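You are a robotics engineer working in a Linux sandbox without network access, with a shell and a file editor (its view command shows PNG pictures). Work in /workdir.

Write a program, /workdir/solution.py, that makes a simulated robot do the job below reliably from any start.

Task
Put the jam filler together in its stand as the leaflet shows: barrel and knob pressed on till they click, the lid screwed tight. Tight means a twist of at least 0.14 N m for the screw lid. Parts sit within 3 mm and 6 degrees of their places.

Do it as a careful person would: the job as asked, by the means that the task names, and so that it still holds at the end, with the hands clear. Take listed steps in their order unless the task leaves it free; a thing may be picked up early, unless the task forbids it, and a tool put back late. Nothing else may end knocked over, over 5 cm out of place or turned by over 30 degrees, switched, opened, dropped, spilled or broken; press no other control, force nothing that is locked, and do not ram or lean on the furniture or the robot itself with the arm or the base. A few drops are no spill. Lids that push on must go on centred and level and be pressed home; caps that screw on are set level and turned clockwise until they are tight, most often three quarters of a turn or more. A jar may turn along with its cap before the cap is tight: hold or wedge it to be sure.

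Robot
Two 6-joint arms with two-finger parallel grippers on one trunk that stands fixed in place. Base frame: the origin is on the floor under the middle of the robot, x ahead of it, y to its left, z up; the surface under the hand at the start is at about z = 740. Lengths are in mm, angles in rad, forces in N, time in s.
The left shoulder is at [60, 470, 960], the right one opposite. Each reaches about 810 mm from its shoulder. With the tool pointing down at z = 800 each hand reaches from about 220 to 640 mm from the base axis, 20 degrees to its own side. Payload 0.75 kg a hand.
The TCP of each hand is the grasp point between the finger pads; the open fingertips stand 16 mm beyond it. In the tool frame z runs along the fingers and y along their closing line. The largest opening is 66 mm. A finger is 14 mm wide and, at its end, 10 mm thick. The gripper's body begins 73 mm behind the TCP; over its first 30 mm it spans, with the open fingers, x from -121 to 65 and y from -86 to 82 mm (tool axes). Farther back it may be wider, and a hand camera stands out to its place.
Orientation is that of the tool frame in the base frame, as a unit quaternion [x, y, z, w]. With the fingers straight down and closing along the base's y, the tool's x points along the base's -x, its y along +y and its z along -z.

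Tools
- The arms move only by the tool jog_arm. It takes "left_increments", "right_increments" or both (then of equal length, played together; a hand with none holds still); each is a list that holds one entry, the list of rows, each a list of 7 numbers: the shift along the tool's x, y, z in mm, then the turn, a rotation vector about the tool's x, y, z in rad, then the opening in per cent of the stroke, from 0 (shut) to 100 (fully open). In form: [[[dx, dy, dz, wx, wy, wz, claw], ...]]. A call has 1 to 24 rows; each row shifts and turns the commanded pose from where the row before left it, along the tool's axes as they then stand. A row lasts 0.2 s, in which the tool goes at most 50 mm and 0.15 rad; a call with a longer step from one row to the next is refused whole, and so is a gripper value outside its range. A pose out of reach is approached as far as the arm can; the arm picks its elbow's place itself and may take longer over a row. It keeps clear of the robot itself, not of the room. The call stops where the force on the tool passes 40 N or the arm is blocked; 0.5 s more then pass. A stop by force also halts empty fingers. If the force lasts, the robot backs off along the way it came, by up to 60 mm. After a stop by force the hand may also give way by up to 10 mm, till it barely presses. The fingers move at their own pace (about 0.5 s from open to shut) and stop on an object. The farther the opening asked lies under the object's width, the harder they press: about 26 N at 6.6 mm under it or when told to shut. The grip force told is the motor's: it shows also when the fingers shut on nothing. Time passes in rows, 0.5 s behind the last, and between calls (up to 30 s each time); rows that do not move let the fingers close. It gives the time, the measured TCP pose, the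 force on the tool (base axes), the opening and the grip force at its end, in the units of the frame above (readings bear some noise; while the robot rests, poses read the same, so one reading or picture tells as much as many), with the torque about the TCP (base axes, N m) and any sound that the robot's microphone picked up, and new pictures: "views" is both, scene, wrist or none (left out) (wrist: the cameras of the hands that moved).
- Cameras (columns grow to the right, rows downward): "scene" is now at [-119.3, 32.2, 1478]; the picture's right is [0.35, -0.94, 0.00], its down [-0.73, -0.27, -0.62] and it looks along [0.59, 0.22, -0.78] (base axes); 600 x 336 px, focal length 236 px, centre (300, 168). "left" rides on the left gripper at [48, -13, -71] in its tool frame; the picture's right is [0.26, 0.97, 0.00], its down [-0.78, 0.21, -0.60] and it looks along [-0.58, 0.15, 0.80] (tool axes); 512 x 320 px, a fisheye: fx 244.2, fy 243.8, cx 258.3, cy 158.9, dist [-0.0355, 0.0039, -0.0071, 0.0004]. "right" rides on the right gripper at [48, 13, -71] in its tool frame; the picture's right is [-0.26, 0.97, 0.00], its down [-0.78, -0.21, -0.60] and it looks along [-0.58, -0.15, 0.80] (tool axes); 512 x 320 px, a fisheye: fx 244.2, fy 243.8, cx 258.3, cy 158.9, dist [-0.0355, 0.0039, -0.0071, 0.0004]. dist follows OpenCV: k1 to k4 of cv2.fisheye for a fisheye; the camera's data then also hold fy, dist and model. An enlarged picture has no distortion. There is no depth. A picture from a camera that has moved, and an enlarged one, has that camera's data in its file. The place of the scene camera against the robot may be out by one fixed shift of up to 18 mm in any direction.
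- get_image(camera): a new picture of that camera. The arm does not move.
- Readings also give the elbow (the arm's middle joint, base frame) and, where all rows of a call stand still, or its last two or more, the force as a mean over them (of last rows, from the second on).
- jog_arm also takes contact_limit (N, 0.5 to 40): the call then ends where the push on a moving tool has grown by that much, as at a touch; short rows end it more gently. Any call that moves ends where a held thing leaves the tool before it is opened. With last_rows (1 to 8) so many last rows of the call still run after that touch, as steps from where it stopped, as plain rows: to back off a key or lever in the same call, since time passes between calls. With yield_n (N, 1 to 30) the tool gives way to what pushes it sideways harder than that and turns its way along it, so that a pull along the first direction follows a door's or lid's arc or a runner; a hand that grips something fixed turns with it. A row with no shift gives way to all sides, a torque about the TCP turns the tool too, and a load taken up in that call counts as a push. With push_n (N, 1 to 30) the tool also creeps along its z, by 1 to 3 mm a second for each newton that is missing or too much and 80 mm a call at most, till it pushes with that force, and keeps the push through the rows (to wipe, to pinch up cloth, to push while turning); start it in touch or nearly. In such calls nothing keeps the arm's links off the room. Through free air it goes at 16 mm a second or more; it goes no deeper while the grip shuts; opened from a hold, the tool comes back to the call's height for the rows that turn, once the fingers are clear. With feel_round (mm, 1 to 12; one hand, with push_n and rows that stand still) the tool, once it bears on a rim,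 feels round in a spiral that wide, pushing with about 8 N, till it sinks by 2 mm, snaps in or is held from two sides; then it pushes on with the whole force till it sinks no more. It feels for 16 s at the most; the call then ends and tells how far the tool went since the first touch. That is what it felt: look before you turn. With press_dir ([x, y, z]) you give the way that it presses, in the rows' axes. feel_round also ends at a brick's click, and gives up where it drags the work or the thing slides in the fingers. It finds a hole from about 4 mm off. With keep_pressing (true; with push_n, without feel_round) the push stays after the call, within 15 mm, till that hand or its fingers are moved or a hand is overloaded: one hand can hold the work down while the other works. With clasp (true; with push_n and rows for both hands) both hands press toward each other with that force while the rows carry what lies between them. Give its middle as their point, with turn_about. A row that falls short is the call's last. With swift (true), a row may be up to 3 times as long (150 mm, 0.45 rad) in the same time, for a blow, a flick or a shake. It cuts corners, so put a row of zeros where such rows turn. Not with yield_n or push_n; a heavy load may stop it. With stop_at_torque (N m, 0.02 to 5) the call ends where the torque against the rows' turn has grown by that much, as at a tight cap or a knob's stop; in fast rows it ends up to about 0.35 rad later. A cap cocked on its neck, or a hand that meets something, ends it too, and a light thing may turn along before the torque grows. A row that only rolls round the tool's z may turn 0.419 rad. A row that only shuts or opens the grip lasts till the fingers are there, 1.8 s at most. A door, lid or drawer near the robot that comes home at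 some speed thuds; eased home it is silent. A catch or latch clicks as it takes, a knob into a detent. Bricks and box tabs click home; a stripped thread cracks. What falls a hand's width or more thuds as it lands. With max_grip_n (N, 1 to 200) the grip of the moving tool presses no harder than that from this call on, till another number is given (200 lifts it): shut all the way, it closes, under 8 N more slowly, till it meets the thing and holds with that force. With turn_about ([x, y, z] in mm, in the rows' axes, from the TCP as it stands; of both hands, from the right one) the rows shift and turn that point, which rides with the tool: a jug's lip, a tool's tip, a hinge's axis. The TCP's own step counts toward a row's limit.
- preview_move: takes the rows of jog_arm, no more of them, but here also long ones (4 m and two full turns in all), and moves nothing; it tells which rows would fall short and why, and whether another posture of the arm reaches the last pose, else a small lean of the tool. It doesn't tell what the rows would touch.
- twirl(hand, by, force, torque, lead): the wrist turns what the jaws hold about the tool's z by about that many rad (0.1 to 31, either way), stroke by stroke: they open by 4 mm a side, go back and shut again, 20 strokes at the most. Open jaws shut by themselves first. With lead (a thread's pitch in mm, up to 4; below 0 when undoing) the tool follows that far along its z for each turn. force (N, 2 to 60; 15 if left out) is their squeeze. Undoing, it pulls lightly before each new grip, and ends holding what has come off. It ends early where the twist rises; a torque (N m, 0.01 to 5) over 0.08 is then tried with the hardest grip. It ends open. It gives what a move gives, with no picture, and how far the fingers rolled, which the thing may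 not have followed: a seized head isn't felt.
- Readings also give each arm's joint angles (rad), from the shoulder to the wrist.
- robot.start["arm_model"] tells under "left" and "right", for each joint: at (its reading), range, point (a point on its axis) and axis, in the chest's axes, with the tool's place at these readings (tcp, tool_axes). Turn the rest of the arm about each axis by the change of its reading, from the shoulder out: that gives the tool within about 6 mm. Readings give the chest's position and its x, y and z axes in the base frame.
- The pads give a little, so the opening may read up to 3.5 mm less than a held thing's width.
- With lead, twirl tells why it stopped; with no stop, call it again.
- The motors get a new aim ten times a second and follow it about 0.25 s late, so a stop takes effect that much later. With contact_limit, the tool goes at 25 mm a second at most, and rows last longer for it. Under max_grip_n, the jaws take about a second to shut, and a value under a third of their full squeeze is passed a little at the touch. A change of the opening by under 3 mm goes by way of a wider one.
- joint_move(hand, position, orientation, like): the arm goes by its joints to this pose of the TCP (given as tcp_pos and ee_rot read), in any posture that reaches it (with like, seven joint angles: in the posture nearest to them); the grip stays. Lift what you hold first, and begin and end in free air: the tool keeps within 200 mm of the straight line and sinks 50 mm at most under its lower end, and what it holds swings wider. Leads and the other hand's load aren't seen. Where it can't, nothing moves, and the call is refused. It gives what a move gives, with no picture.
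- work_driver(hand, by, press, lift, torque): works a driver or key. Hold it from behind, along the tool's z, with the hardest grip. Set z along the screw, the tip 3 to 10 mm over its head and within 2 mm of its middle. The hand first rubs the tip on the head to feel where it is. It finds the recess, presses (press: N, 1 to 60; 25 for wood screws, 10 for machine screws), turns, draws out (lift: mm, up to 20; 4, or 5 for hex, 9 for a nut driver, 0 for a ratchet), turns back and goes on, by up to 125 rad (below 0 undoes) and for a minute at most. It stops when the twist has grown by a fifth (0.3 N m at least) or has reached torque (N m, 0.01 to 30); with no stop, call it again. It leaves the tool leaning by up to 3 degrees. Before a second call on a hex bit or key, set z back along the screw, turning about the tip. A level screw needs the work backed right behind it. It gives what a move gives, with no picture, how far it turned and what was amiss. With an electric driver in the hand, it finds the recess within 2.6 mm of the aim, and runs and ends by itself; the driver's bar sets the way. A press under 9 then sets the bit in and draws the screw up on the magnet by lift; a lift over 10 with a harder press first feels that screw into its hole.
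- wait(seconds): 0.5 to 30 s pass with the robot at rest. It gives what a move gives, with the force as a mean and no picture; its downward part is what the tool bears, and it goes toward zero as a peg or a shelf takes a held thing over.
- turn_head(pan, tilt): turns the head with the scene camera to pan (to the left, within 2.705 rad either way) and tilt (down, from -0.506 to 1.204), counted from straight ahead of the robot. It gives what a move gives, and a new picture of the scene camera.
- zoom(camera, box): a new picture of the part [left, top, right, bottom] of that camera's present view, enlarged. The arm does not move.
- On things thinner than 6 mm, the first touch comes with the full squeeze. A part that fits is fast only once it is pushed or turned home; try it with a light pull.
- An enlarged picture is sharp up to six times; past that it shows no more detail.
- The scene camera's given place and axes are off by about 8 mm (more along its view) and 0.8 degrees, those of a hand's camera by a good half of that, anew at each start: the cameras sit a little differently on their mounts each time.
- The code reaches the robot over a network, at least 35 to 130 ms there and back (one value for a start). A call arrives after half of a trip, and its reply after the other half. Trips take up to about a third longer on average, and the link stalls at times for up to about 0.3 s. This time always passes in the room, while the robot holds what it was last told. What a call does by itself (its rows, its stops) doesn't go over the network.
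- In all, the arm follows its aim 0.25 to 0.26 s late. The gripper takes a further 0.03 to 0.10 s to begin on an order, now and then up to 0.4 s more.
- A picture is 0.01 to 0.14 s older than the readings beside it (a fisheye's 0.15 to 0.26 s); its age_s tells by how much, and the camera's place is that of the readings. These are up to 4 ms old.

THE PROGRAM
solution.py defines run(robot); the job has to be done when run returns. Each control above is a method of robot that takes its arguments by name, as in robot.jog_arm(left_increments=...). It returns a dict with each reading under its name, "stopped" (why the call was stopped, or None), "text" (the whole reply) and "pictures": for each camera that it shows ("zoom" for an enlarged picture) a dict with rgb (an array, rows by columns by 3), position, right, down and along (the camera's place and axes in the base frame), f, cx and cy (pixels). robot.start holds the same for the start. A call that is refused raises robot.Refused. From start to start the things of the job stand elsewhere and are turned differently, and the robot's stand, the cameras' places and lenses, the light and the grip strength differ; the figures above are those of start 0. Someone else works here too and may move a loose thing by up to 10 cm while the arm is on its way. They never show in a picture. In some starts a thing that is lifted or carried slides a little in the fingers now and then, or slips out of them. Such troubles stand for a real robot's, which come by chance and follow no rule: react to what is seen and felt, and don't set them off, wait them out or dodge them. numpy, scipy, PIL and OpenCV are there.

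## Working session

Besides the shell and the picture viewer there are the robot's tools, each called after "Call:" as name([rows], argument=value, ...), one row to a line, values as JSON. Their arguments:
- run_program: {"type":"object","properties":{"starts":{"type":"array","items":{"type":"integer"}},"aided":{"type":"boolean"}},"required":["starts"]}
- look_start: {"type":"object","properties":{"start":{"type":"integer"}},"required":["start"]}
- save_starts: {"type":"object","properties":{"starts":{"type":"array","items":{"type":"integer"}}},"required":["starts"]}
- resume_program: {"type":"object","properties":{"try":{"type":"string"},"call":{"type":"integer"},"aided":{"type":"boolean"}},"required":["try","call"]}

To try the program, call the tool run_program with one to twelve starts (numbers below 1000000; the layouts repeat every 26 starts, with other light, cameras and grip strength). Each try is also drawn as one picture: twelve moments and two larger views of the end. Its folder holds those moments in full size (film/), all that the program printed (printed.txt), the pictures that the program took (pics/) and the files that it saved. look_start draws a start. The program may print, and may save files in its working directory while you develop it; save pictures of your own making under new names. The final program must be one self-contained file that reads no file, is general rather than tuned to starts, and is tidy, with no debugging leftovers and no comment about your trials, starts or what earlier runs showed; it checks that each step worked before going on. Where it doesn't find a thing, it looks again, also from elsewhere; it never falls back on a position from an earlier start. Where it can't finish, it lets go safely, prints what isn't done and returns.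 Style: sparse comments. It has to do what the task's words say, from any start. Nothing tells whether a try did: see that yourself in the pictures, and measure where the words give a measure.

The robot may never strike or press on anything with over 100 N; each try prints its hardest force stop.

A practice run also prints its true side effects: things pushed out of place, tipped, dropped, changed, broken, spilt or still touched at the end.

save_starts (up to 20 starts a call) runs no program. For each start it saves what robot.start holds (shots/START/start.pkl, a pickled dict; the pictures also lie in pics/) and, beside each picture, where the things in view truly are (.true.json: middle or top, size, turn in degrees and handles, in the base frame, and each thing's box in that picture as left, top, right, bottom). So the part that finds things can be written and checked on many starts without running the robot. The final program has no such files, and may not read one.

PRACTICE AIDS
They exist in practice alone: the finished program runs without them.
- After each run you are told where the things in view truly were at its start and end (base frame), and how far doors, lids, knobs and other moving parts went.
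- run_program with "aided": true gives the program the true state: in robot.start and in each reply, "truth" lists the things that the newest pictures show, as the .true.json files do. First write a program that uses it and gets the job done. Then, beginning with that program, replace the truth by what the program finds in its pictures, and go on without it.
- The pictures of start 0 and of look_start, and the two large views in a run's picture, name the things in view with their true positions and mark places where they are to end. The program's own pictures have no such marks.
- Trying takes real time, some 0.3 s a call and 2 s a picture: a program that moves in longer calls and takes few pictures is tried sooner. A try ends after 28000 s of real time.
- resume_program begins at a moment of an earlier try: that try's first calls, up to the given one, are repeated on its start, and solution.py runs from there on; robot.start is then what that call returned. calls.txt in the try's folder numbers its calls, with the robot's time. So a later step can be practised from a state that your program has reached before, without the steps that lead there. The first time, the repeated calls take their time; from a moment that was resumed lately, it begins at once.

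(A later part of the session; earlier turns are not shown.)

```bash
cd /workdir; cat /tmp/a.txt | tail -30; echo ----; cat /tmp/b.txt | tail -30; ls /tmp/bash_jobs.1000/87725a2b1ada; ps aux | grep python | head
```

```text
----
pid
stderr
stdout
waiter
agent     5749  0.0  0.0   4320  2652 ?        S    20:51   0:00 grep python
```

```bash
cd /workdir; cat dev/t24.py; wc -l src/*; diff -r bak/src_040 src
```

```text
# hand-picture regression, old sweep (bak/src_040) against new
exec(open('/workdir/dev/lib.py').read())
import glob,re,os
def log(*a,**k): pass
src=open('/workdir/bak/src_040/30_view.py').read(); ns=dict(globals()); exec(src,ns); Old=ns['View']
rng=np.random.default_rng(0); res={}
for f in sorted(glob.glob('runs/03[68]*/log.txt')+glob.glob('runs/040*/log.txt'))[int(sys.argv[1])::4]:
    L=open(f).read().split('\n'); d=os.path.dirname(f); c=Counter(); name=None
    for i,l in enumerate(L):
        if l.startswith(' plan '): name=l.split()[1][:-1]
        m=re.search(r'\[s(\d+)\]',l)
        if not m: continue
        pic,cam,ex,text=pickle.load(open(f'{d}/s{int(m[1]):03d}.pkl','rb')); kind=text.split()[0]
        if kind not in('sight','load','assembly','calibrate') or float(text.split()[1])<0.5 or (kind!='calibrate' and rng.random()<0.5): continue
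        off=rng.normal(size=3)*(7,7,3)*(0.4 if kind=='load' else 1); out=[]
        for V in (Old,View):
            v=V(pic,cam)
            if kind=='calibrate':
                shape=STAND if 'right' in L[i-1] else BOARD; T,q=v.search(shape,shifted(ex[0],off),60,deg(6),())
            else:
                oth=[(fingers(ex[2]),ex[1])]; part=getattr(c,name); c.built=c.parts[:c.parts.index(part)]
                shape=c.assembly() if kind=='assembly' else part.shape
                T,q=v.find(shape,shifted(ex[0],off),12 if kind=='load' else 25,oth,slack=(25,(0.02,0.02,0.04) if kind=='assembly' else 0.15))
            out.append(q)
        res.setdefault(kind,[]).append(out)
        if abs(out[0]-out[1])>0.08: print(d[5:],m[1],text,name,np.round(out,2).tolist())
for k,r in res.items(): r=np.array(r); print(k,len(r),r.mean(0).round(3).tolist(),'old worse',(r[:,0]<r[:,1]-.05).sum(),'new worse',(r[:,1]<r[:,0]-.05).sum())
  104 src/10_geometry.py
  176 src/20_shapes.py
   45 src/25_models.py
  192 src/30_view.py
  348 src/35_things.py
   47 src/40_kinematics.py
  240 src/50_arm.py
  191 src/60_planner.py
  209 src/70_workplace.py
  368 src/80_job.py
 1920 total
diff -r bak/src_040/10_geometry.py src/10_geometry.py
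11a12
> from numpy.lib.stride_tricks import sliding_window_view
diff -r bak/src_040/30_view.py src/30_view.py
41c41
<         """Edge directions as doubled angles on a picture shrunk by that factor."""
---
>         """How far edges stand out in each of twelve directions, on a picture shrunk by that factor."""
44,47c44,49
<             field = cv2.merge([xx - yy, 2 * xy]) / (xx + yy + FAINT ** 2)[..., None]
<             field = cv2.GaussianBlur(field, (0, 0), 0.55 * shrink)
<             field = cv2.resize(field, None, fx=1 / shrink, fy=1 / shrink, interpolation=cv2.INTER_LINEAR)
<             self.cache["field", shrink] = cv2.split(field)
---
>             layers = self.cache["field", shrink] = []
>             for c, s, _ in np.float32([bearing(a) for a in np.arange(12) * np.pi / 12]):
>                 power = np.maximum(5 * (c * c * xx + 2 * c * s * xy + s * s * yy) - 4 * (xx + yy), 0)
>                 layer = cv2.GaussianBlur(power / (power + FAINT ** 2), (0, 0), 0.45 * shrink)
>                 layer = cv2.resize(layer, None, fx=1 / shrink, fy=1 / shrink, interpolation=cv2.INTER_LINEAR)
>                 layers.append(layer - 0.6 * cv2.GaussianBlur(layer, (0, 0), 2.5))
73,78c75,78
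<             nx, ny = normals.T
<             for image, weights in zip(self.field(shrink), (nx * nx - ny * ny, 2 * nx * ny)):
<                 patch = cv2.warpAffine(image, shift, tuple(map(int, size)), flags=cv2.INTER_NEAREST)
<                 kernel = np.zeros(size[::-1] - 2 * r, np.float32)
<                 np.add.at(kernel, tuple((cells - low - r).T[::-1]), weights / len(cells))
<                 score += cv2.matchTemplate(patch, kernel, cv2.TM_CCORR)
---
>             patches = np.array([cv2.warpAffine(layer, shift, size.tolist(), flags=cv2.INTER_NEAREST) for layer in self.field(shrink)])
>             directions = np.round(np.arctan2(normals[:, 1], normals[:, 0]) * 12 / np.pi).astype(int) % 12
>             x, y = (cells - cells.min(0)).T
>             score = sliding_window_view(patches, score.shape, axis=(1, 2))[directions, y, x].mean(0)
diff -r bak/src_040/35_things.py src/35_things.py
23,25c23,25
<     lying: its tilt on its side, then any from which it safely tips into that. seat: its height in the stand;
<     it first meets the rest by entry higher, and sits by less than proud higher before it is home.
<     grips: (height, width), the first for fitting it, with the hand leaning within leans.
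---
>     tilts: those at which it comes to rest; it is laid down at the first, or tipped into that from one of tipping.
>     seat: its height in the stand; it first meets the rest by entry higher, and stands less than proud higher
>     before it is home. grips: (height, width), the first for fitting it, with the hand leaning within leans.
29c29,30
<     def __init__(self, name, shape, colour, heart, lying, seat, entry, proud, grips, leans, pusher, skew=0, clicks=False):
---
>     def __init__(self, name, shape, colour, heart, tilts, seat, entry, proud, grips, leans, pusher,
>                  tipping=(), skew=0, clicks=False):
31c32
<         self.lying, *self.tipping = deg(lying)
---
>         self.lying, self.tilts, self.tipping = deg(tilts[0]), deg(tilts), deg(tipping)
38a40
>         count = 12 if self.shape.height < 30 else 60
40,44c42,43
<         if self.shape.height < 30:
<             yield leaning(deg([15, 30, 45]), 8) + leaning([self.lying], 16) + [rot(X * np.pi)]
<         else:
<             tilts = self.lying + deg(np.array([-13, 0, 11] if self.colour else [0]))
<             yield leaning(tilts, 60 if self.colour else 30) + [rot(X * np.pi)]
---
>         yield leaning(self.tilts, count) + [rot(X * np.pi)]
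>         yield leaning(deg([30, 50, 90, 110, 150]), min(count, 24))
93,98c92,103
<         self.nozzle = Part("nozzle", NOZZLE, None, 55, [70, 98], 23, 22, 9, [(69, 52), (17, 7)], (15, 45), 26)
<         self.barrel = Part("barrel", BARREL, None, 40, [90], 95, 10, 8.5, [(62, 46), (40, 46), (18, 46)], (5, 25), 31, 20, True)
<         self.piston = Part("piston", PISTON, "blue", 8, [99], 105, 70, 6, [(86, 9.8), (55, 9.8), (32, 9.8)], (5, 25), 0, 36)
<         self.lid = Part("lid", LID, "white", 14, [90], 163, 41, 10.5, [(11, 54), (15, 54)], (5, 35), 30)
<         self.collar = Part("collar", COLLAR, "yellow", 7, [90], 185, 33, 8, [(9.5, 28), (12.5, 28)], (5, 35), 17)
<         self.knob = Part("knob", KNOB, "red", 18, [63, 82], 207, 11, 8.5, [(18, 38), (7, 24)], (15, 35), 8, clicks=True)
---
>         self.nozzle = Part("nozzle", NOZZLE, None, 55, [70, 129], seat=23, entry=22, proud=9,
>                            grips=[(69, 52), (17, 7)], leans=(15, 45), pusher=26, tipping=[98])
>         self.barrel = Part("barrel", BARREL, None, 40, [90], seat=95, entry=10, proud=8.5,
>                            grips=[(62, 46), (40, 46), (18, 46)], leans=(5, 25), pusher=31, skew=20, clicks=True)
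>         self.piston = Part("piston", PISTON, "blue", 8, [99, 86, 110], seat=105, entry=70, proud=6,
>                            grips=[(86, 9.8), (55, 9.8), (32, 9.8)], leans=(5, 25), pusher=0, skew=36)
>         self.lid = Part("lid", LID, "white", 14, [90, 15, 30, 45], seat=163, entry=41, proud=10.5,
>                         grips=[(11, 54), (15, 54)], leans=(5, 35), pusher=30)
>         self.collar = Part("collar", COLLAR, "yellow", 7, [90, 15, 30, 45], seat=185, entry=33, proud=8,
>                            grips=[(9.5, 28), (12.5, 28)], leans=(5, 35), pusher=17)
>         self.knob = Part("knob", KNOB, "red", 18, [63, 15, 30, 45, 90], seat=207, entry=11, proud=8.5,
>                          grips=[(18, 38), (7, 24)], leans=(15, 35), pusher=8, tipping=[82], clicks=True)
288c293
<         found = []
---
>         found, tried = [], []
290c295,297
<             if anywhere or counter.is_free(thing, T, view.eye):
---
>             marks = apply(T, shape.centre + 20 * (np.eye(3) if large else np.outer((0, 1), Z)))
>             if all(abs(marks - other).max() > 3.5 for other in tried) and (anywhere or counter.is_free(thing, T, view.eye)):
>                 tried.append(marks)
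diff -r bak/src_040/50_arm.py src/50_arm.py
127a128,129
>             if self.force[2] > 8 and miss[2] < 0:
>                 break
diff -r bak/src_040/80_job.py src/80_job.py
64a65,68
>         likeness = np.cos(LEANS - np.arctan2(-arm.held[0, 2], -arm.held[2, 2]))
>         if likeness[arm.grasp[1]] < np.cos(deg(16)):
>             arm.grasp = arm.grasp[0], likeness.argmax()
>             raise Replan(f"the {arm.part.name} has turned in the fingers")
83a88,89
>         except Replan:
>             raise
307c313
<                 log("REPLAN")  # DBG
---
>                 log("REPLAN", sys.exc_info()[1])  # DBG
```

```bash
cd /workdir; cat src/10_geometry.py src/20_shapes.py src/25_models.py src/30_view.py
```

```text
"""Assembles the jam filler: nozzle, barrel, piston, lid, collar and knob, in the leaflet's order.

The head camera maps the counter. Each grasp and each fit is then steered by the hand's own
camera, which matches the known shapes against the edges in enlarged pictures.
Lengths are in mm, angles in rad; a pose is a 4x4 matrix.
"""
import itertools
from contextlib import suppress

import cv2
import numpy as np
from numpy.lib.stride_tricks import sliding_window_view
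from scipy.optimize import least_squares
from scipy.spatial.transform import Rotation

TABLE = 740.0
X, Y, Z = np.eye(3)
deg = np.radians


class Trouble(Exception):
    """A step did not work."""


# ---------------------------------------------------------------- geometry

def unit(v):
    return v / (np.linalg.norm(v, axis=-1, keepdims=True) + 1e-12)


def norm(v):
    return float(np.linalg.norm(v))


def angle(a, b):
    return float(np.arccos(np.clip(unit(a) @ unit(b), -1, 1)))


def bearing(a):
    return np.array([np.cos(a), np.sin(a), 0.0])


def rot(v):
    return cv2.Rodrigues(np.asarray(v, float))[0]


def rotvec(R):
    return Rotation.from_matrix(R[:3, :3]).as_rotvec()


def swing(a, b):
    """The shortest turn that takes direction a to direction b."""
    axis = np.cross(a, b)
    if norm(axis) < 1e-9:
        axis = np.cross(a, X if abs(a[0]) < 0.9 else Y)
    return rot(unit(axis) * angle(a, b))


def pose(p=(0, 0, 0), R=np.eye(3)):
    T = np.eye(4)
    T[:3, :3], T[:3, 3] = R, p
    return T


def inv(T):
    return pose(-T[:3, :3].T @ T[:3, 3], T[:3, :3].T)


def apply(T, points):
    return np.asarray(points, float) @ T[:3, :3].T + T[:3, 3]


def shifted(T, d):
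    return pose(T[:3, 3] + d, T[:3, :3])


def turned(T, R, about):
    return pose(about + R @ (T[:3, 3] - about), R @ T[:3, :3])


def backed(T, d):
    return shifted(T, -d * T[:3, 2])


def levelled(T):
    """The same place and z axis, with the y axis level."""
    return pose(T[:3, 3], rot(Z * np.arctan2(T[1, 2], T[0, 2])) @ rot(Y * angle(T[:3, 2], Z)))


def upright(T, height):
    """The same place on the map and the same heading, but untilted and at that height."""
    return pose((*T[:2, 3], height), rot(Z * np.arctan2(T[1, 0], T[0, 0])))


def aimed(hand, within, T):
    """The hand pose nearest to this one that brings a round thing, posed so within it, to T."""
    R = swing(hand[:3, :3] @ within[:3, 2], T[:3, 2]) @ hand[:3, :3]
    return pose(T[:3, 3] - R @ within[:3, 3], R)


def blend(A, B, s):
    return pose(A[:3, 3] + s * (B[:3, 3] - A[:3, 3]), A[:3, :3] @ rot(s * rotvec(inv(A) @ B)))


# ---------------------------------------------------------------- shapes

class Shape:
    def hides(self, points, eye):
        """Which of the points this shape hides from the eye (both in its own frame)."""
        rays = unit(eye - points)
        middle = ((self.centre - points) * rays).sum(1)
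        miss = np.linalg.norm(points + middle[:, None] * rays - self.centre, axis=1)
        near = np.flatnonzero((miss < self.reach) & (middle > -self.reach))
        steps = middle[near, None] + np.arange(-self.reach, self.reach, max(0.8, self.reach / 40))
        probes = np.float32(points[near, None]) + np.float32(steps[..., None]) * np.float32(rays[near, None])
        hidden = np.zeros(len(points), bool)
        hidden[near] = (self.holds(probes) & (steps > 0.8)).any(1)
        return hidden


class Lathe(Shape):
    """A body of revolution about z. Profile rows: radius, height, whether the corner shows."""

    def __init__(self, profile, bands=(), lines=()):
        self.profile = np.array(profile, float)
        self.bands, self.lines = bands, lines
        r, z = self.profile[:, 0], self.profile[:, 1]
        self.radius, self.height = r.max(), z.max()
        self.centre = Z * (z.min() + z.max()) / 2
        self.reach = np.hypot(r, z - self.centre[2]).max()
        side = np.roll(self.profile[:, :2], -1, 0) - self.profile[:, :2]
        self.normals = unit(side[:, ::-1] * [1, -1])
        section = np.zeros((int(self.height * 8) + 4, int(self.radius * 8) + 4), np.uint8)
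        cv2.fillPoly(section, [np.round(self.profile[:, :2] * 8 + [0, 1]).astype(np.int32)], 1)
        self.section = cv2.erode(section, np.ones((5, 5), np.uint8)) > 0
        solid = np.maximum.accumulate(section[1:-2:4, ::-1], 1)[:, ::-1][:, ::4]
        outside = np.pad(1 - solid, ((200, 200), (0, 200)), constant_values=1)
        self.distances = cv2.distanceTransform(outside, cv2.DIST_L2, cv2.DIST_MASK_PRECISE) / 2

    def gap(self, p):
        rows = np.clip(p[..., 2] * 2 + 200.5, 0, self.distances.shape[0] - 1).astype(int)
        columns = np.minimum(np.sqrt(p[..., 0] ** 2 + p[..., 1] ** 2) * 2 + 0.5, self.distances.shape[1] - 1).astype(int)
        return self.distances[rows, columns]

    def rims(self):
        """Points round every corner of the profile."""
        return np.array([r * bearing(a) + Z * z for r, z, _ in self.profile for a in deg(np.arange(0, 360, 15))])

    def holds(self, p):
        rows = np.clip(p[..., 2] * 8 + 1.5, 0, self.section.shape[0] - 1).astype(int)
        columns = np.minimum(np.sqrt(p[..., 0] ** 2 + p[..., 1] ** 2) * 8 + 0.5, self.section.shape[1] - 1).astype(int)
        return self.section[rows, columns]

    def edges(self, eye, step):
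        """Points, tangents and 'is a painted line' of what shows as an edge from the eye."""
        out = []
        far, towards = np.hypot(eye[0], eye[1]) + 1e-9, np.arctan2(eye[1], eye[0])

        def circle(r, z):
            count = max(8, int(2 * np.pi * r / step))
            a = towards + np.arange(count) * (2 * np.pi / count)
            radial = np.array([np.cos(a), np.sin(a), 0 * a]).T
            return radial * r + Z * z, radial[:, [1, 0, 2]] * [-1, 1, 0], radial

        for i, (r, z, shows) in enumerate(self.profile):
            if r > 0:
                p, t, radial = circle(r, z)
                before, after = ((unit(eye - p) * (radial * n[0] + Z * n[1])).sum(1)
                                 for n in self.normals[[i - 1, i]])
                keep = (before * after < 0) | ((shows > 0) & (before > 0) & (after > 0))
                out.append((p[keep], t[keep], 0))
            r1, z1 = self.profile[(i + 1) % len(self.profile), :2]
            nr, nz = self.normals[i]
            if nr > 0.1 and abs(c := (r * nr + (z - eye[2]) * nz) / (nr * far)) < 1:
                count = max(1, round(np.hypot(r1 - r, z1 - z) / step))
                s = (np.arange(count)[:, None] + 0.5) / count
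                for radial in (bearing(towards + np.arccos(c)), bearing(towards - np.arccos(c))):
                    a, b = radial * r + Z * z, radial * r1 + Z * z1
                    out.append((a + s * (b - a), np.tile(unit(b - a), (count, 1)), 0))
        for kind, circles in enumerate((self.bands, self.lines)):
            for r, z in circles:
                p, t, radial = circle(r, z)
                keep = (unit(eye - p) * radial).sum(1) > 0.1
                out.append((p[keep], t[keep], kind))
        return (np.vstack([o[0] for o in out]), np.vstack([o[1] for o in out]),
                np.concatenate([np.full(len(o[0]), bool(o[2])) for o in out]))


class Slab(Shape):
    """A box with rounded edges; it shows by its contour."""

    def __init__(self, size, fillet, corner=0.0):
        self.half, self.fillet, self.corner = np.array(size) / 2, fillet, corner
        self.centre, self.reach = np.zeros(3), norm(self.half)

    def gap(self, p):
        beyond = abs(p) - self.half + self.fillet
        return np.linalg.norm(np.maximum(beyond, 0), axis=-1) + np.minimum(beyond.max(-1), 0) - self.fillet

    def holds(self, p):
        return self.gap(p) < -0.3

    def edges(self, eye, step):
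        points, tangents = [], []
        core = self.half - self.fillet
        for i in range(3):
            span = core[i] - self.corner
            s = np.arange(-span + step / 2, span, step)[:, None]
            for signs in ((1, 1), (1, -1), (-1, 1), (-1, -1)):
                outward = np.insert(signs, i, 0)
                along = np.eye(3)[i]
                n = unit(np.cross(along, eye - core * outward))
                n *= np.sign(n @ outward)
                if (n * outward).min() >= 0:
                    points.append(core * outward + n * self.fillet + s * along)
                    tangents.append(np.tile(along, (len(s), 1)))
        points = np.vstack(points + [np.zeros((0, 3))])
        return points, np.vstack(tangents + [points[:0]]), np.zeros(len(points), bool)


class Sheet(Slab):
    """A slab that is thin along x."""

    def hides(self, points, eye):
        share = eye[0] / (eye[0] - points[:, 0] + 1e-9)
        crossing = eye + share[:, None] * (points - eye)
        return (share > 0) & (share < 1) & (abs(crossing[:, 1:]) < self.half[1:] + 2).all(1) & (abs(points[:, 0]) > 2)


class Taper(Shape):
    """A convex body between two rectangles (x0, x1, y0, y1, z); its contour shows, but not at the second."""

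    def __init__(self, *ends):
        corners = np.array([[(x0, y0, z), (x1, y0, z), (x1, y1, z), (x0, y1, z)] for x0, x1, y0, y1, z in ends], float)
        self.centre = corners.mean((0, 1))
        self.reach = np.linalg.norm(corners - self.centre, axis=2).max()
        tip, root = corners
        normals = unit(np.vstack([np.cross(np.roll(tip, -1, 0) - tip, root - tip), Z, Z]))
        self.anchors = np.vstack([tip, tip[0], root[0]])
        self.normals = normals * np.sign(((self.anchors - self.centre) * normals).sum(1))[:, None]
        self.creases = ([(tip[i], root[i], i - 1 + 4 * (i == 0), i) for i in range(4)]
                        + [(tip[i], tip[(i + 1) % 4], i, 4) for i in range(4)])

    def hides(self, points, eye):
        depth = (self.anchors * self.normals).sum(1) - points @ self.normals.T - 0.05
        rate = (eye - points) @ self.normals.T
        crossing = depth / np.where(rate == 0, 1e-9, rate)
        return np.where(rate < 0, crossing, 0).max(1).clip(0) < np.where(rate >= 0, crossing, 1).min(1)

    def edges(self, eye, step):
        facing = ((eye - self.anchors) * self.normals).sum(1) > 0
        points, tangents = [], []
        for a, b, i, j in self.creases:
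            if facing[i] != facing[j]:
                count = round(norm(b - a) / step)
                points += [a + (b - a) * (k + 0.5) / count for k in range(count)]
                tangents += [unit(b - a)] * count
        return np.reshape(points, (-1, 3)), np.reshape(tangents, (-1, 3)), np.zeros(len(points), bool)


class Group(Shape):
    """Shapes fixed to each other, as (shape, pose) pairs."""

    def __init__(self, members, centre):
        self.members, self.centre = members, np.array(centre, float)
        self.reach = max(norm(apply(T, s.centre) - self.centre) + s.reach for s, T in members)

    def gap(self, p):
        return np.min([s.gap(apply(inv(T), p)) for s, T in self.members], 0)

    def hides(self, points, eye):
        return np.any([s.hides(apply(inv(T), points), apply(inv(T), eye)) for s, T in self.members], 0)

    def edges(self, eye, step):
        found = [(s.edges(apply(inv(T), eye), step), T) for s, T in self.members]
        return (np.vstack([apply(T, e[0]) for e, T in found]),
                np.vstack([e[1] @ T[:3, :3].T for e, T in found]),
                np.concatenate([e[2] for e, _ in found]))


NOZZLE = Lathe([(0, 0, 0), (2.5, 0, 0), (3.5, 1, 0), (3.5, 29.6, 0), (21, 49.8, 1), (21, 62, 0), (26, 62, 1),
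                (26, 72, 1), (19.7, 72, 0), (19.7, 80, 1), (17.6, 82, 0), (17.1, 82, 1), (17.1, 56, 0), (0, 56, 0)])
BARREL = Lathe([(20, 1.5, 0), (21.5, 0, 0), (23, 0, 1), (23, 80, 1), (21, 80, 0), (20, 79, 1)],
               bands=[(23, 67.9)], lines=[(23.1, 22.3 + 12 * i) for i in range(4)])
PISTON = Lathe([(0, 0, 0), (17.5, 0, 1), (19.4, 2, 0), (19.4, 13.7, 1), (4.9, 13.7, 0), (4.9, 101.5, 0),
                (4, 102.4, 0), (3.4, 102.4, 0), (3.4, 111, 0), (2.3, 113, 0), (0, 113, 0)])
LID = Lathe([(23.5, 0, 1), (27, 0, 1), (27, 17, 1), (11, 17, 0), (11, 22, 1), (5.6, 22, 1), (5.6, 14, 1),
             (23.5, 14, 0)])
COLLAR = Lathe([(5.6, 1.2, 1), (6.9, 0, 1), (14, 0, 1), (14, 12, 1), (6.9, 12, 1), (5.6, 10.8, 1)])
KNOB = Lathe([(3.7, 0, 1), (12, 0, 1), (12, 14.2, 0), (18.5, 14.2, 0), (19, 14.7, 0), (19, 20.1, 0), (18.1, 22.2, 0),
              (15.9, 23, 0), (0, 23, 0), (0, 12, 0), (3.7, 12, 0)])
RING = Lathe([(22, 0, 1), (29, 0, 1), (29, 14, 1), (22.8, 14, 1), (22, 13, 0)])
POST = Lathe([(0, 0, 0), (7, 0, 0), (7, 72, 0), (6, 73, 1), (0, 73, 0)])
STAND = Group([(RING, pose((0, 0, 71))), (POST, pose((0, 60.2, 12))),
               (Slab((120, 135, 10.4), 3), pose((0, 12.3, 7.2))), (Slab((11.8, 30, 10.6), 1.5), pose((0, 42, 77.7)))],
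              (0, 10, 42))

CUP = Lathe([(0, 0, 0), (25, 0, 1), (25, 66, 1), (22, 66, 1), (22, 3, 0), (0, 3, 0)])
CUP_PLACE = pose((45, 85, 9))
BOARD = Group([(Slab((190, 260, 9), 1, 8), pose((0, 0, 4.5))), (Slab((189.4, 259.4, 0.2), 0.1, 9), pose(8.7 * Z)),
               (CUP, CUP_PLACE)], (0, 0, 9))
LEAFLET = Group([(Sheet((3, 420, 297), 1), pose(R=rot(Y * deg(30))) @ pose((1.5, 0, 150)))], (0, 0, 0))
PLATFORM = Group([(Slab((400, 1400, 400), 26), pose((-4, 0, 656)))]
                 + [(Slab((270, 270, 500), 134), pose((60, y, 830))) for y in (-470, 470)], (0, 0, 830))


def fingertips(opening):
    return Group([(Taper((-1.85, 8.45, s * opening / 2, s * (opening / 2 + 1.35), 16),
                         (-10.7, 14, s * (opening / 2 + 2.25), s * (opening / 2 + 13.4), -12)), pose())
                  for s in (1, -1)], (0, 0, 5))


def fingers(opening):
    """Both fingers down to their roots, a little oversize: what they may hide from the hand's camera."""
    ends = [((-2.7, 9.5, -0.5, 2, 16.5), (-24, 24, 3, 32, -52)), ((-22, 33, 1, 32, -46), (-22, 35, 1, 32, -68))]
    return Group([(Taper(*[(x0, x1, s * (opening / 2 + y0), s * (opening / 2 + y1), z) for x0, x1, y0, y1, z in e]),
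                   pose()) for e in ends for s in (1, -1)], (0, 0, -25))


def hand_balls(opening):
    """The gripper as balls (x, y, z, radius) in the tool's frame; the fingers come first."""
    finger = [(3, 4, 10, 6), (2, 6, 0, 8), (1, 8, -12, 11), (0, 12, -28, 16), (0, 17, -48, 22)]
    return np.array([(x, s * (opening / 2 + y), z, r) for x, y, z, r in finger for s in (1, -1)]
                    + [(0, y, -90, 28) for y in (-66, -33, 0, 33, 66)] + [(46, y, -88, 28) for y in (-14, 14)]
                    + [(x, 0, -104, 34) for x in (-38, -68, -98)] + [(0, 0, z, 42) for z in (-130, -165, -200)])
# ---------------------------------------------------------------- pictures

class View:
    """An undistorted picture with the pose of its camera."""

    def __init__(self, picture, camera=None):
        self.picture, self.rgb = picture, picture["rgb"].astype(np.float32)
        self.f, self.middle = picture["f"], np.array([picture["cx"], picture["cy"]]) - 0.5
        self.camera = camera_pose(picture) if camera is None else camera
        self.eye = self.camera[:3, 3]
        self.size = np.array(self.rgb.shape[1::-1])
        self.log = np.log(self.rgb + 25)
        self.cache = {}

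    def project(self, points):
        local = (points - self.eye) @ self.camera[:3, :3]
        return self.middle + self.f * local[..., :2] / np.maximum(local[..., 2:], 1)

    def ray(self, pixel):
        return unit(self.camera[:3, :3] @ np.append((pixel - self.middle) / self.f, 1))

    def scale(self, point):
        return self.f / max((point - self.eye) @ self.camera[:3, 2], 20)

    def sample(self, image, pixels):
        pixels = pixels.astype(np.float32)
        return cv2.remap(image, pixels[..., 0], pixels[..., 1], cv2.INTER_LINEAR)

    def slopes(self, blur):
        """Colour gradient as a tensor (xx, xy, yy), and the curvature of the green channel likewise."""
        if blur not in self.cache:
            smooth = cv2.GaussianBlur(self.log, (0, 0), blur)
            gx, gy = (cv2.Sobel(smooth, cv2.CV_32F, i, 1 - i, scale=blur / 8) for i in (1, 0))
            green = smooth[..., 1]
            self.cache[blur] = (
                cv2.merge([(gx * gx).mean(2), (gx * gy).mean(2), (gy * gy).mean(2)]),
                cv2.merge([cv2.Sobel(green, cv2.CV_32F, 2 - i, i, scale=blur ** 2 / 4) for i in range(3)]))
        return self.cache[blur]

    def field(self, shrink):
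        """How far edges stand out in each of twelve directions, on a picture shrunk by that factor."""
        if ("field", shrink) not in self.cache:
            xx, xy, yy = cv2.split(self.slopes(1.0 if shrink < 4 else 1.5)[0])
            layers = self.cache["field", shrink] = []
            for c, s, _ in np.float32([bearing(a) for a in np.arange(12) * np.pi / 12]):
                power = np.maximum(5 * (c * c * xx + 2 * c * s * xy + s * s * yy) - 4 * (xx + yy), 0)
                layer = cv2.GaussianBlur(power / (power + FAINT ** 2), (0, 0), 0.45 * shrink)
                layer = cv2.resize(layer, None, fx=1 / shrink, fy=1 / shrink, interpolation=cv2.INTER_LINEAR)
                layers.append(layer - 0.6 * cv2.GaussianBlur(layer, (0, 0), 2.5))
        return self.cache["field", shrink]

    def outline(self, shape, T, step, others=(), margin=0):
        """The shape's visible edge points, with their pixels and normals in the picture."""
        eye = apply(inv(T), self.eye)
        points, tangents, lines = shape.edges(eye, step)
        keep = ~shape.hides(points, eye)
        points, tangents, lines = apply(T, points[keep]), tangents[keep] @ T[:3, :3].T, lines[keep]
        pixels = self.project(points)
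        keep = ((pixels > 2 - margin) & (pixels < self.size - 3 + margin)).all(1)
        for other, at in others:
            keep &= ~other.hides(apply(inv(at), points), apply(inv(at), self.eye))
        normals = unit(self.project(points + 0.2 * tangents) - pixels)[:, ::-1] * [1, -1]
        return points[keep], pixels[keep], normals[keep], lines[keep]

    def sweep(self, shape, T, radius, shrink, others=()):
        """How well the outline matches at each shift of up to radius pixels; and the shifts."""
        step = max(2.0 * shrink / self.scale(apply(T, shape.centre)), shape.reach / 14)
        _, pixels, normals, _ = self.outline(shape, T, step, others, radius)
        r = int(radius / shrink)
        score = np.zeros((2 * r + 1, 2 * r + 1), np.float32)
        if len(pixels) > 8:
            cells = np.round((pixels + 0.5) / shrink - 0.5).astype(int)
            low, size = cells.min(0) - r, np.ptp(cells, axis=0) + 2 * r + 1
            shift = np.float32([[1, 0, -low[0]], [0, 1, -low[1]]])
            patches = np.array([cv2.warpAffine(layer, shift, size.tolist(), flags=cv2.INTER_NEAREST) for layer in self.field(shrink)])
            directions = np.round(np.arctan2(normals[:, 1], normals[:, 0]) * 12 / np.pi).astype(int) % 12
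            x, y = (cells - cells.min(0)).T
            score = sliding_window_view(patches, score.shape, axis=(1, 2))[directions, y, x].mean(0)
        return score, np.arange(-r, r + 1) * shrink

    def nearest_edges(self, pixels, normals, lines, spread, blur):
        """For each outline point: the offset of the likeliest edge along its normal, and a weight."""
        span = int(2.5 * spread) + 2
        offsets = np.arange(-span, span + 1.0)
        probes = pixels[:, None] + offsets[None, :, None] * normals[:, None]
        nx, ny = normals.T
        across = np.c_[nx * nx, 2 * nx * ny, ny * ny][:, None]
        tensor, curvature = (self.sample(image, probes) for image in self.slopes(blur))
        power = (tensor * across).sum(2)
        strength = np.sqrt(np.maximum(power - 4 * (tensor[..., 0] + tensor[..., 2] - power), 0))
        strength[lines] = np.maximum((curvature * across).sum(2)[lines], 0)
        left, here, right = strength[:, :-2], strength[:, 1:-1], strength[:, 2:]
        peak = (here > left) & (here >= right)
        where = offsets[1:-1] + np.where(peak, 0.5 * (right - left) / (2 * here - left - right + 1e-9 + ~peak), 0)
        weight = peak * here ** 2 / (here ** 2 + FAINT ** 2) * np.exp(-0.5 * (where / spread) ** 2)
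        best = (weight * here ** 0.3).argmax(1)
        rows = np.arange(len(best))
        return where[rows, best], weight[rows, best]

    def fit(self, shape, T, others=(), spread=1.5, slack=(20.0, 0.1), prior=None):
        """Draws the outline onto the edges. Gives the pose and the share of the outline that was met.

        spread is the first search width (mm); slack is how far place and turn may be off the prior.
        """
        prior = T if prior is None else prior
        scale = self.scale(apply(T, shape.centre))
        blur = 1.0 if scale < 4.5 else 1.5
        final = 0.9 * blur
        stiffness = 1 / np.concatenate([np.broadcast_to(s, 3) for s in slack]) ** 2
        quality = 0.0
        for width in np.r_[np.geomspace(max(spread * scale, final), final, 8), final, final]:
            points, pixels, normals, lines = self.outline(shape, T, max(1.3, shape.reach / 35), others)
            if len(points) < 12:
                return T, 0.0
            offset, weight = self.nearest_edges(pixels, normals, lines, width, blur)
            by_direction = np.linalg.solve(normals.T @ normals + 1e-3 * np.eye(2), normals.T * weight @ normals)
            quality = min(weight.mean(), np.linalg.eigvals(by_direction).real.min() + 0.25)
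            centre = apply(T, shape.centre)
            pull = np.stack([((self.project(points + 0.1 * e) - pixels) * normals).sum(1) / 0.1 for e in np.eye(3)], 1)
            J = np.c_[pull, np.cross(points - centre, pull)]
            W = weight / (1.5 * width) ** 2
            off = np.r_[apply(prior, shape.centre) - centre, rotvec(prior @ inv(T))]
            move = np.linalg.solve(J.T @ (J * W[:, None]) + np.diag(stiffness), J.T @ (W * offset) + stiffness * off)
            T = shifted(turned(T, rot(move[3:]), centre), move[:3])
        return T, quality

    def find(self, shape, T, radius, others=(), slack=(20.0, 0.1), tries=4):
        """Searches round a guessed pose, by up to radius mm across the view and less along it, then fits."""
        guess, best = T, (T, 0.0)
        for _ in range(3):
            centre = apply(T, shape.centre)
            scale, sight = self.scale(centre), centre - self.eye
            peaks = []
            for depth in (0, -radius / 2.5, radius / 2.5):
                at = shifted(T, unit(sight) * depth)
                score, shifts = self.sweep(shape, at, radius * scale, max(2, round(0.7 * scale)), others)
                for value, shift in summits(score, shifts, tries):
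                    ray, forward = self.ray(self.project(centre) + shift), self.camera[:3, 2]
                    length = (norm(sight) + depth) * (unit(sight) @ forward) / (ray @ forward)
                    peaks.append((value - 0.03 * (depth != 0), shifted(T, self.eye + ray * length - centre)))
            peaks.sort(key=lambda peak: -peak[0])
            best = better(best, *(self.fit(shape, at, others, slack=slack, prior=guess) for _, at in peaks[:tries]))
            shift = apply(best[0], shape.centre) - centre
            if norm(shift) < 3:
                break
            T, radius = shifted(T, shift), min(radius, 12)
        return best

    def search(self, shape, T, radius, turn, others=()):
        """Like find, for a large thing whose turn in the picture is uncertain as well."""
        centre = apply(T, shape.centre)
        scale, sight = self.scale(centre), centre - self.eye
        peaks = []
        for roll in np.arange(-turn, turn + 0.01, deg(3)):
            for stretch in (0.95, 1.0, 1.05):
                at = shifted(turned(T, rot(Z * roll), centre), (stretch - 1) * sight)
                score, shifts = self.sweep(shape, at, radius * scale, max(2, round(3 * scale)), others)
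                for value, shift in summits(score, shifts, 2):
                    ray = self.ray(self.project(centre) + shift)
                    peaks.append((value, turned(at, swing(sight, ray), self.eye)))
        fits = []
        for _, at in sorted(peaks, key=lambda peak: -peak[0])[:5]:
            for spread in (6, 2):
                at, quality = self.fit(shape, at, others, spread, (20, 0.08))
            fits.append((at, quality))
        return better(*fits)


def better(*found):
    """Of poses with their qualities, the best."""
    return max(found, key=lambda f: f[1], default=(None, 0.0))


def camera_pose(picture):
    R = np.array([picture["right"], picture["down"], picture["along"]]).T
    return pose(picture["position"], Rotation.from_matrix(R).as_matrix())


def cloud(centre, radius):
    """Points on a ball."""
    return centre + radius * unit(np.indices((3, 3, 3)).reshape(3, -1).T - 1.0)


def summits(score, shifts, count):
    rows, columns = np.nonzero(score >= cv2.dilate(score, np.ones((5, 5), np.uint8)))
    order = np.argsort(-score[rows, columns])[:count]
    return [(score[rows[i], columns[i]], shifts[[columns[i], rows[i]]]) for i in order]


FAINT = 0.012
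```

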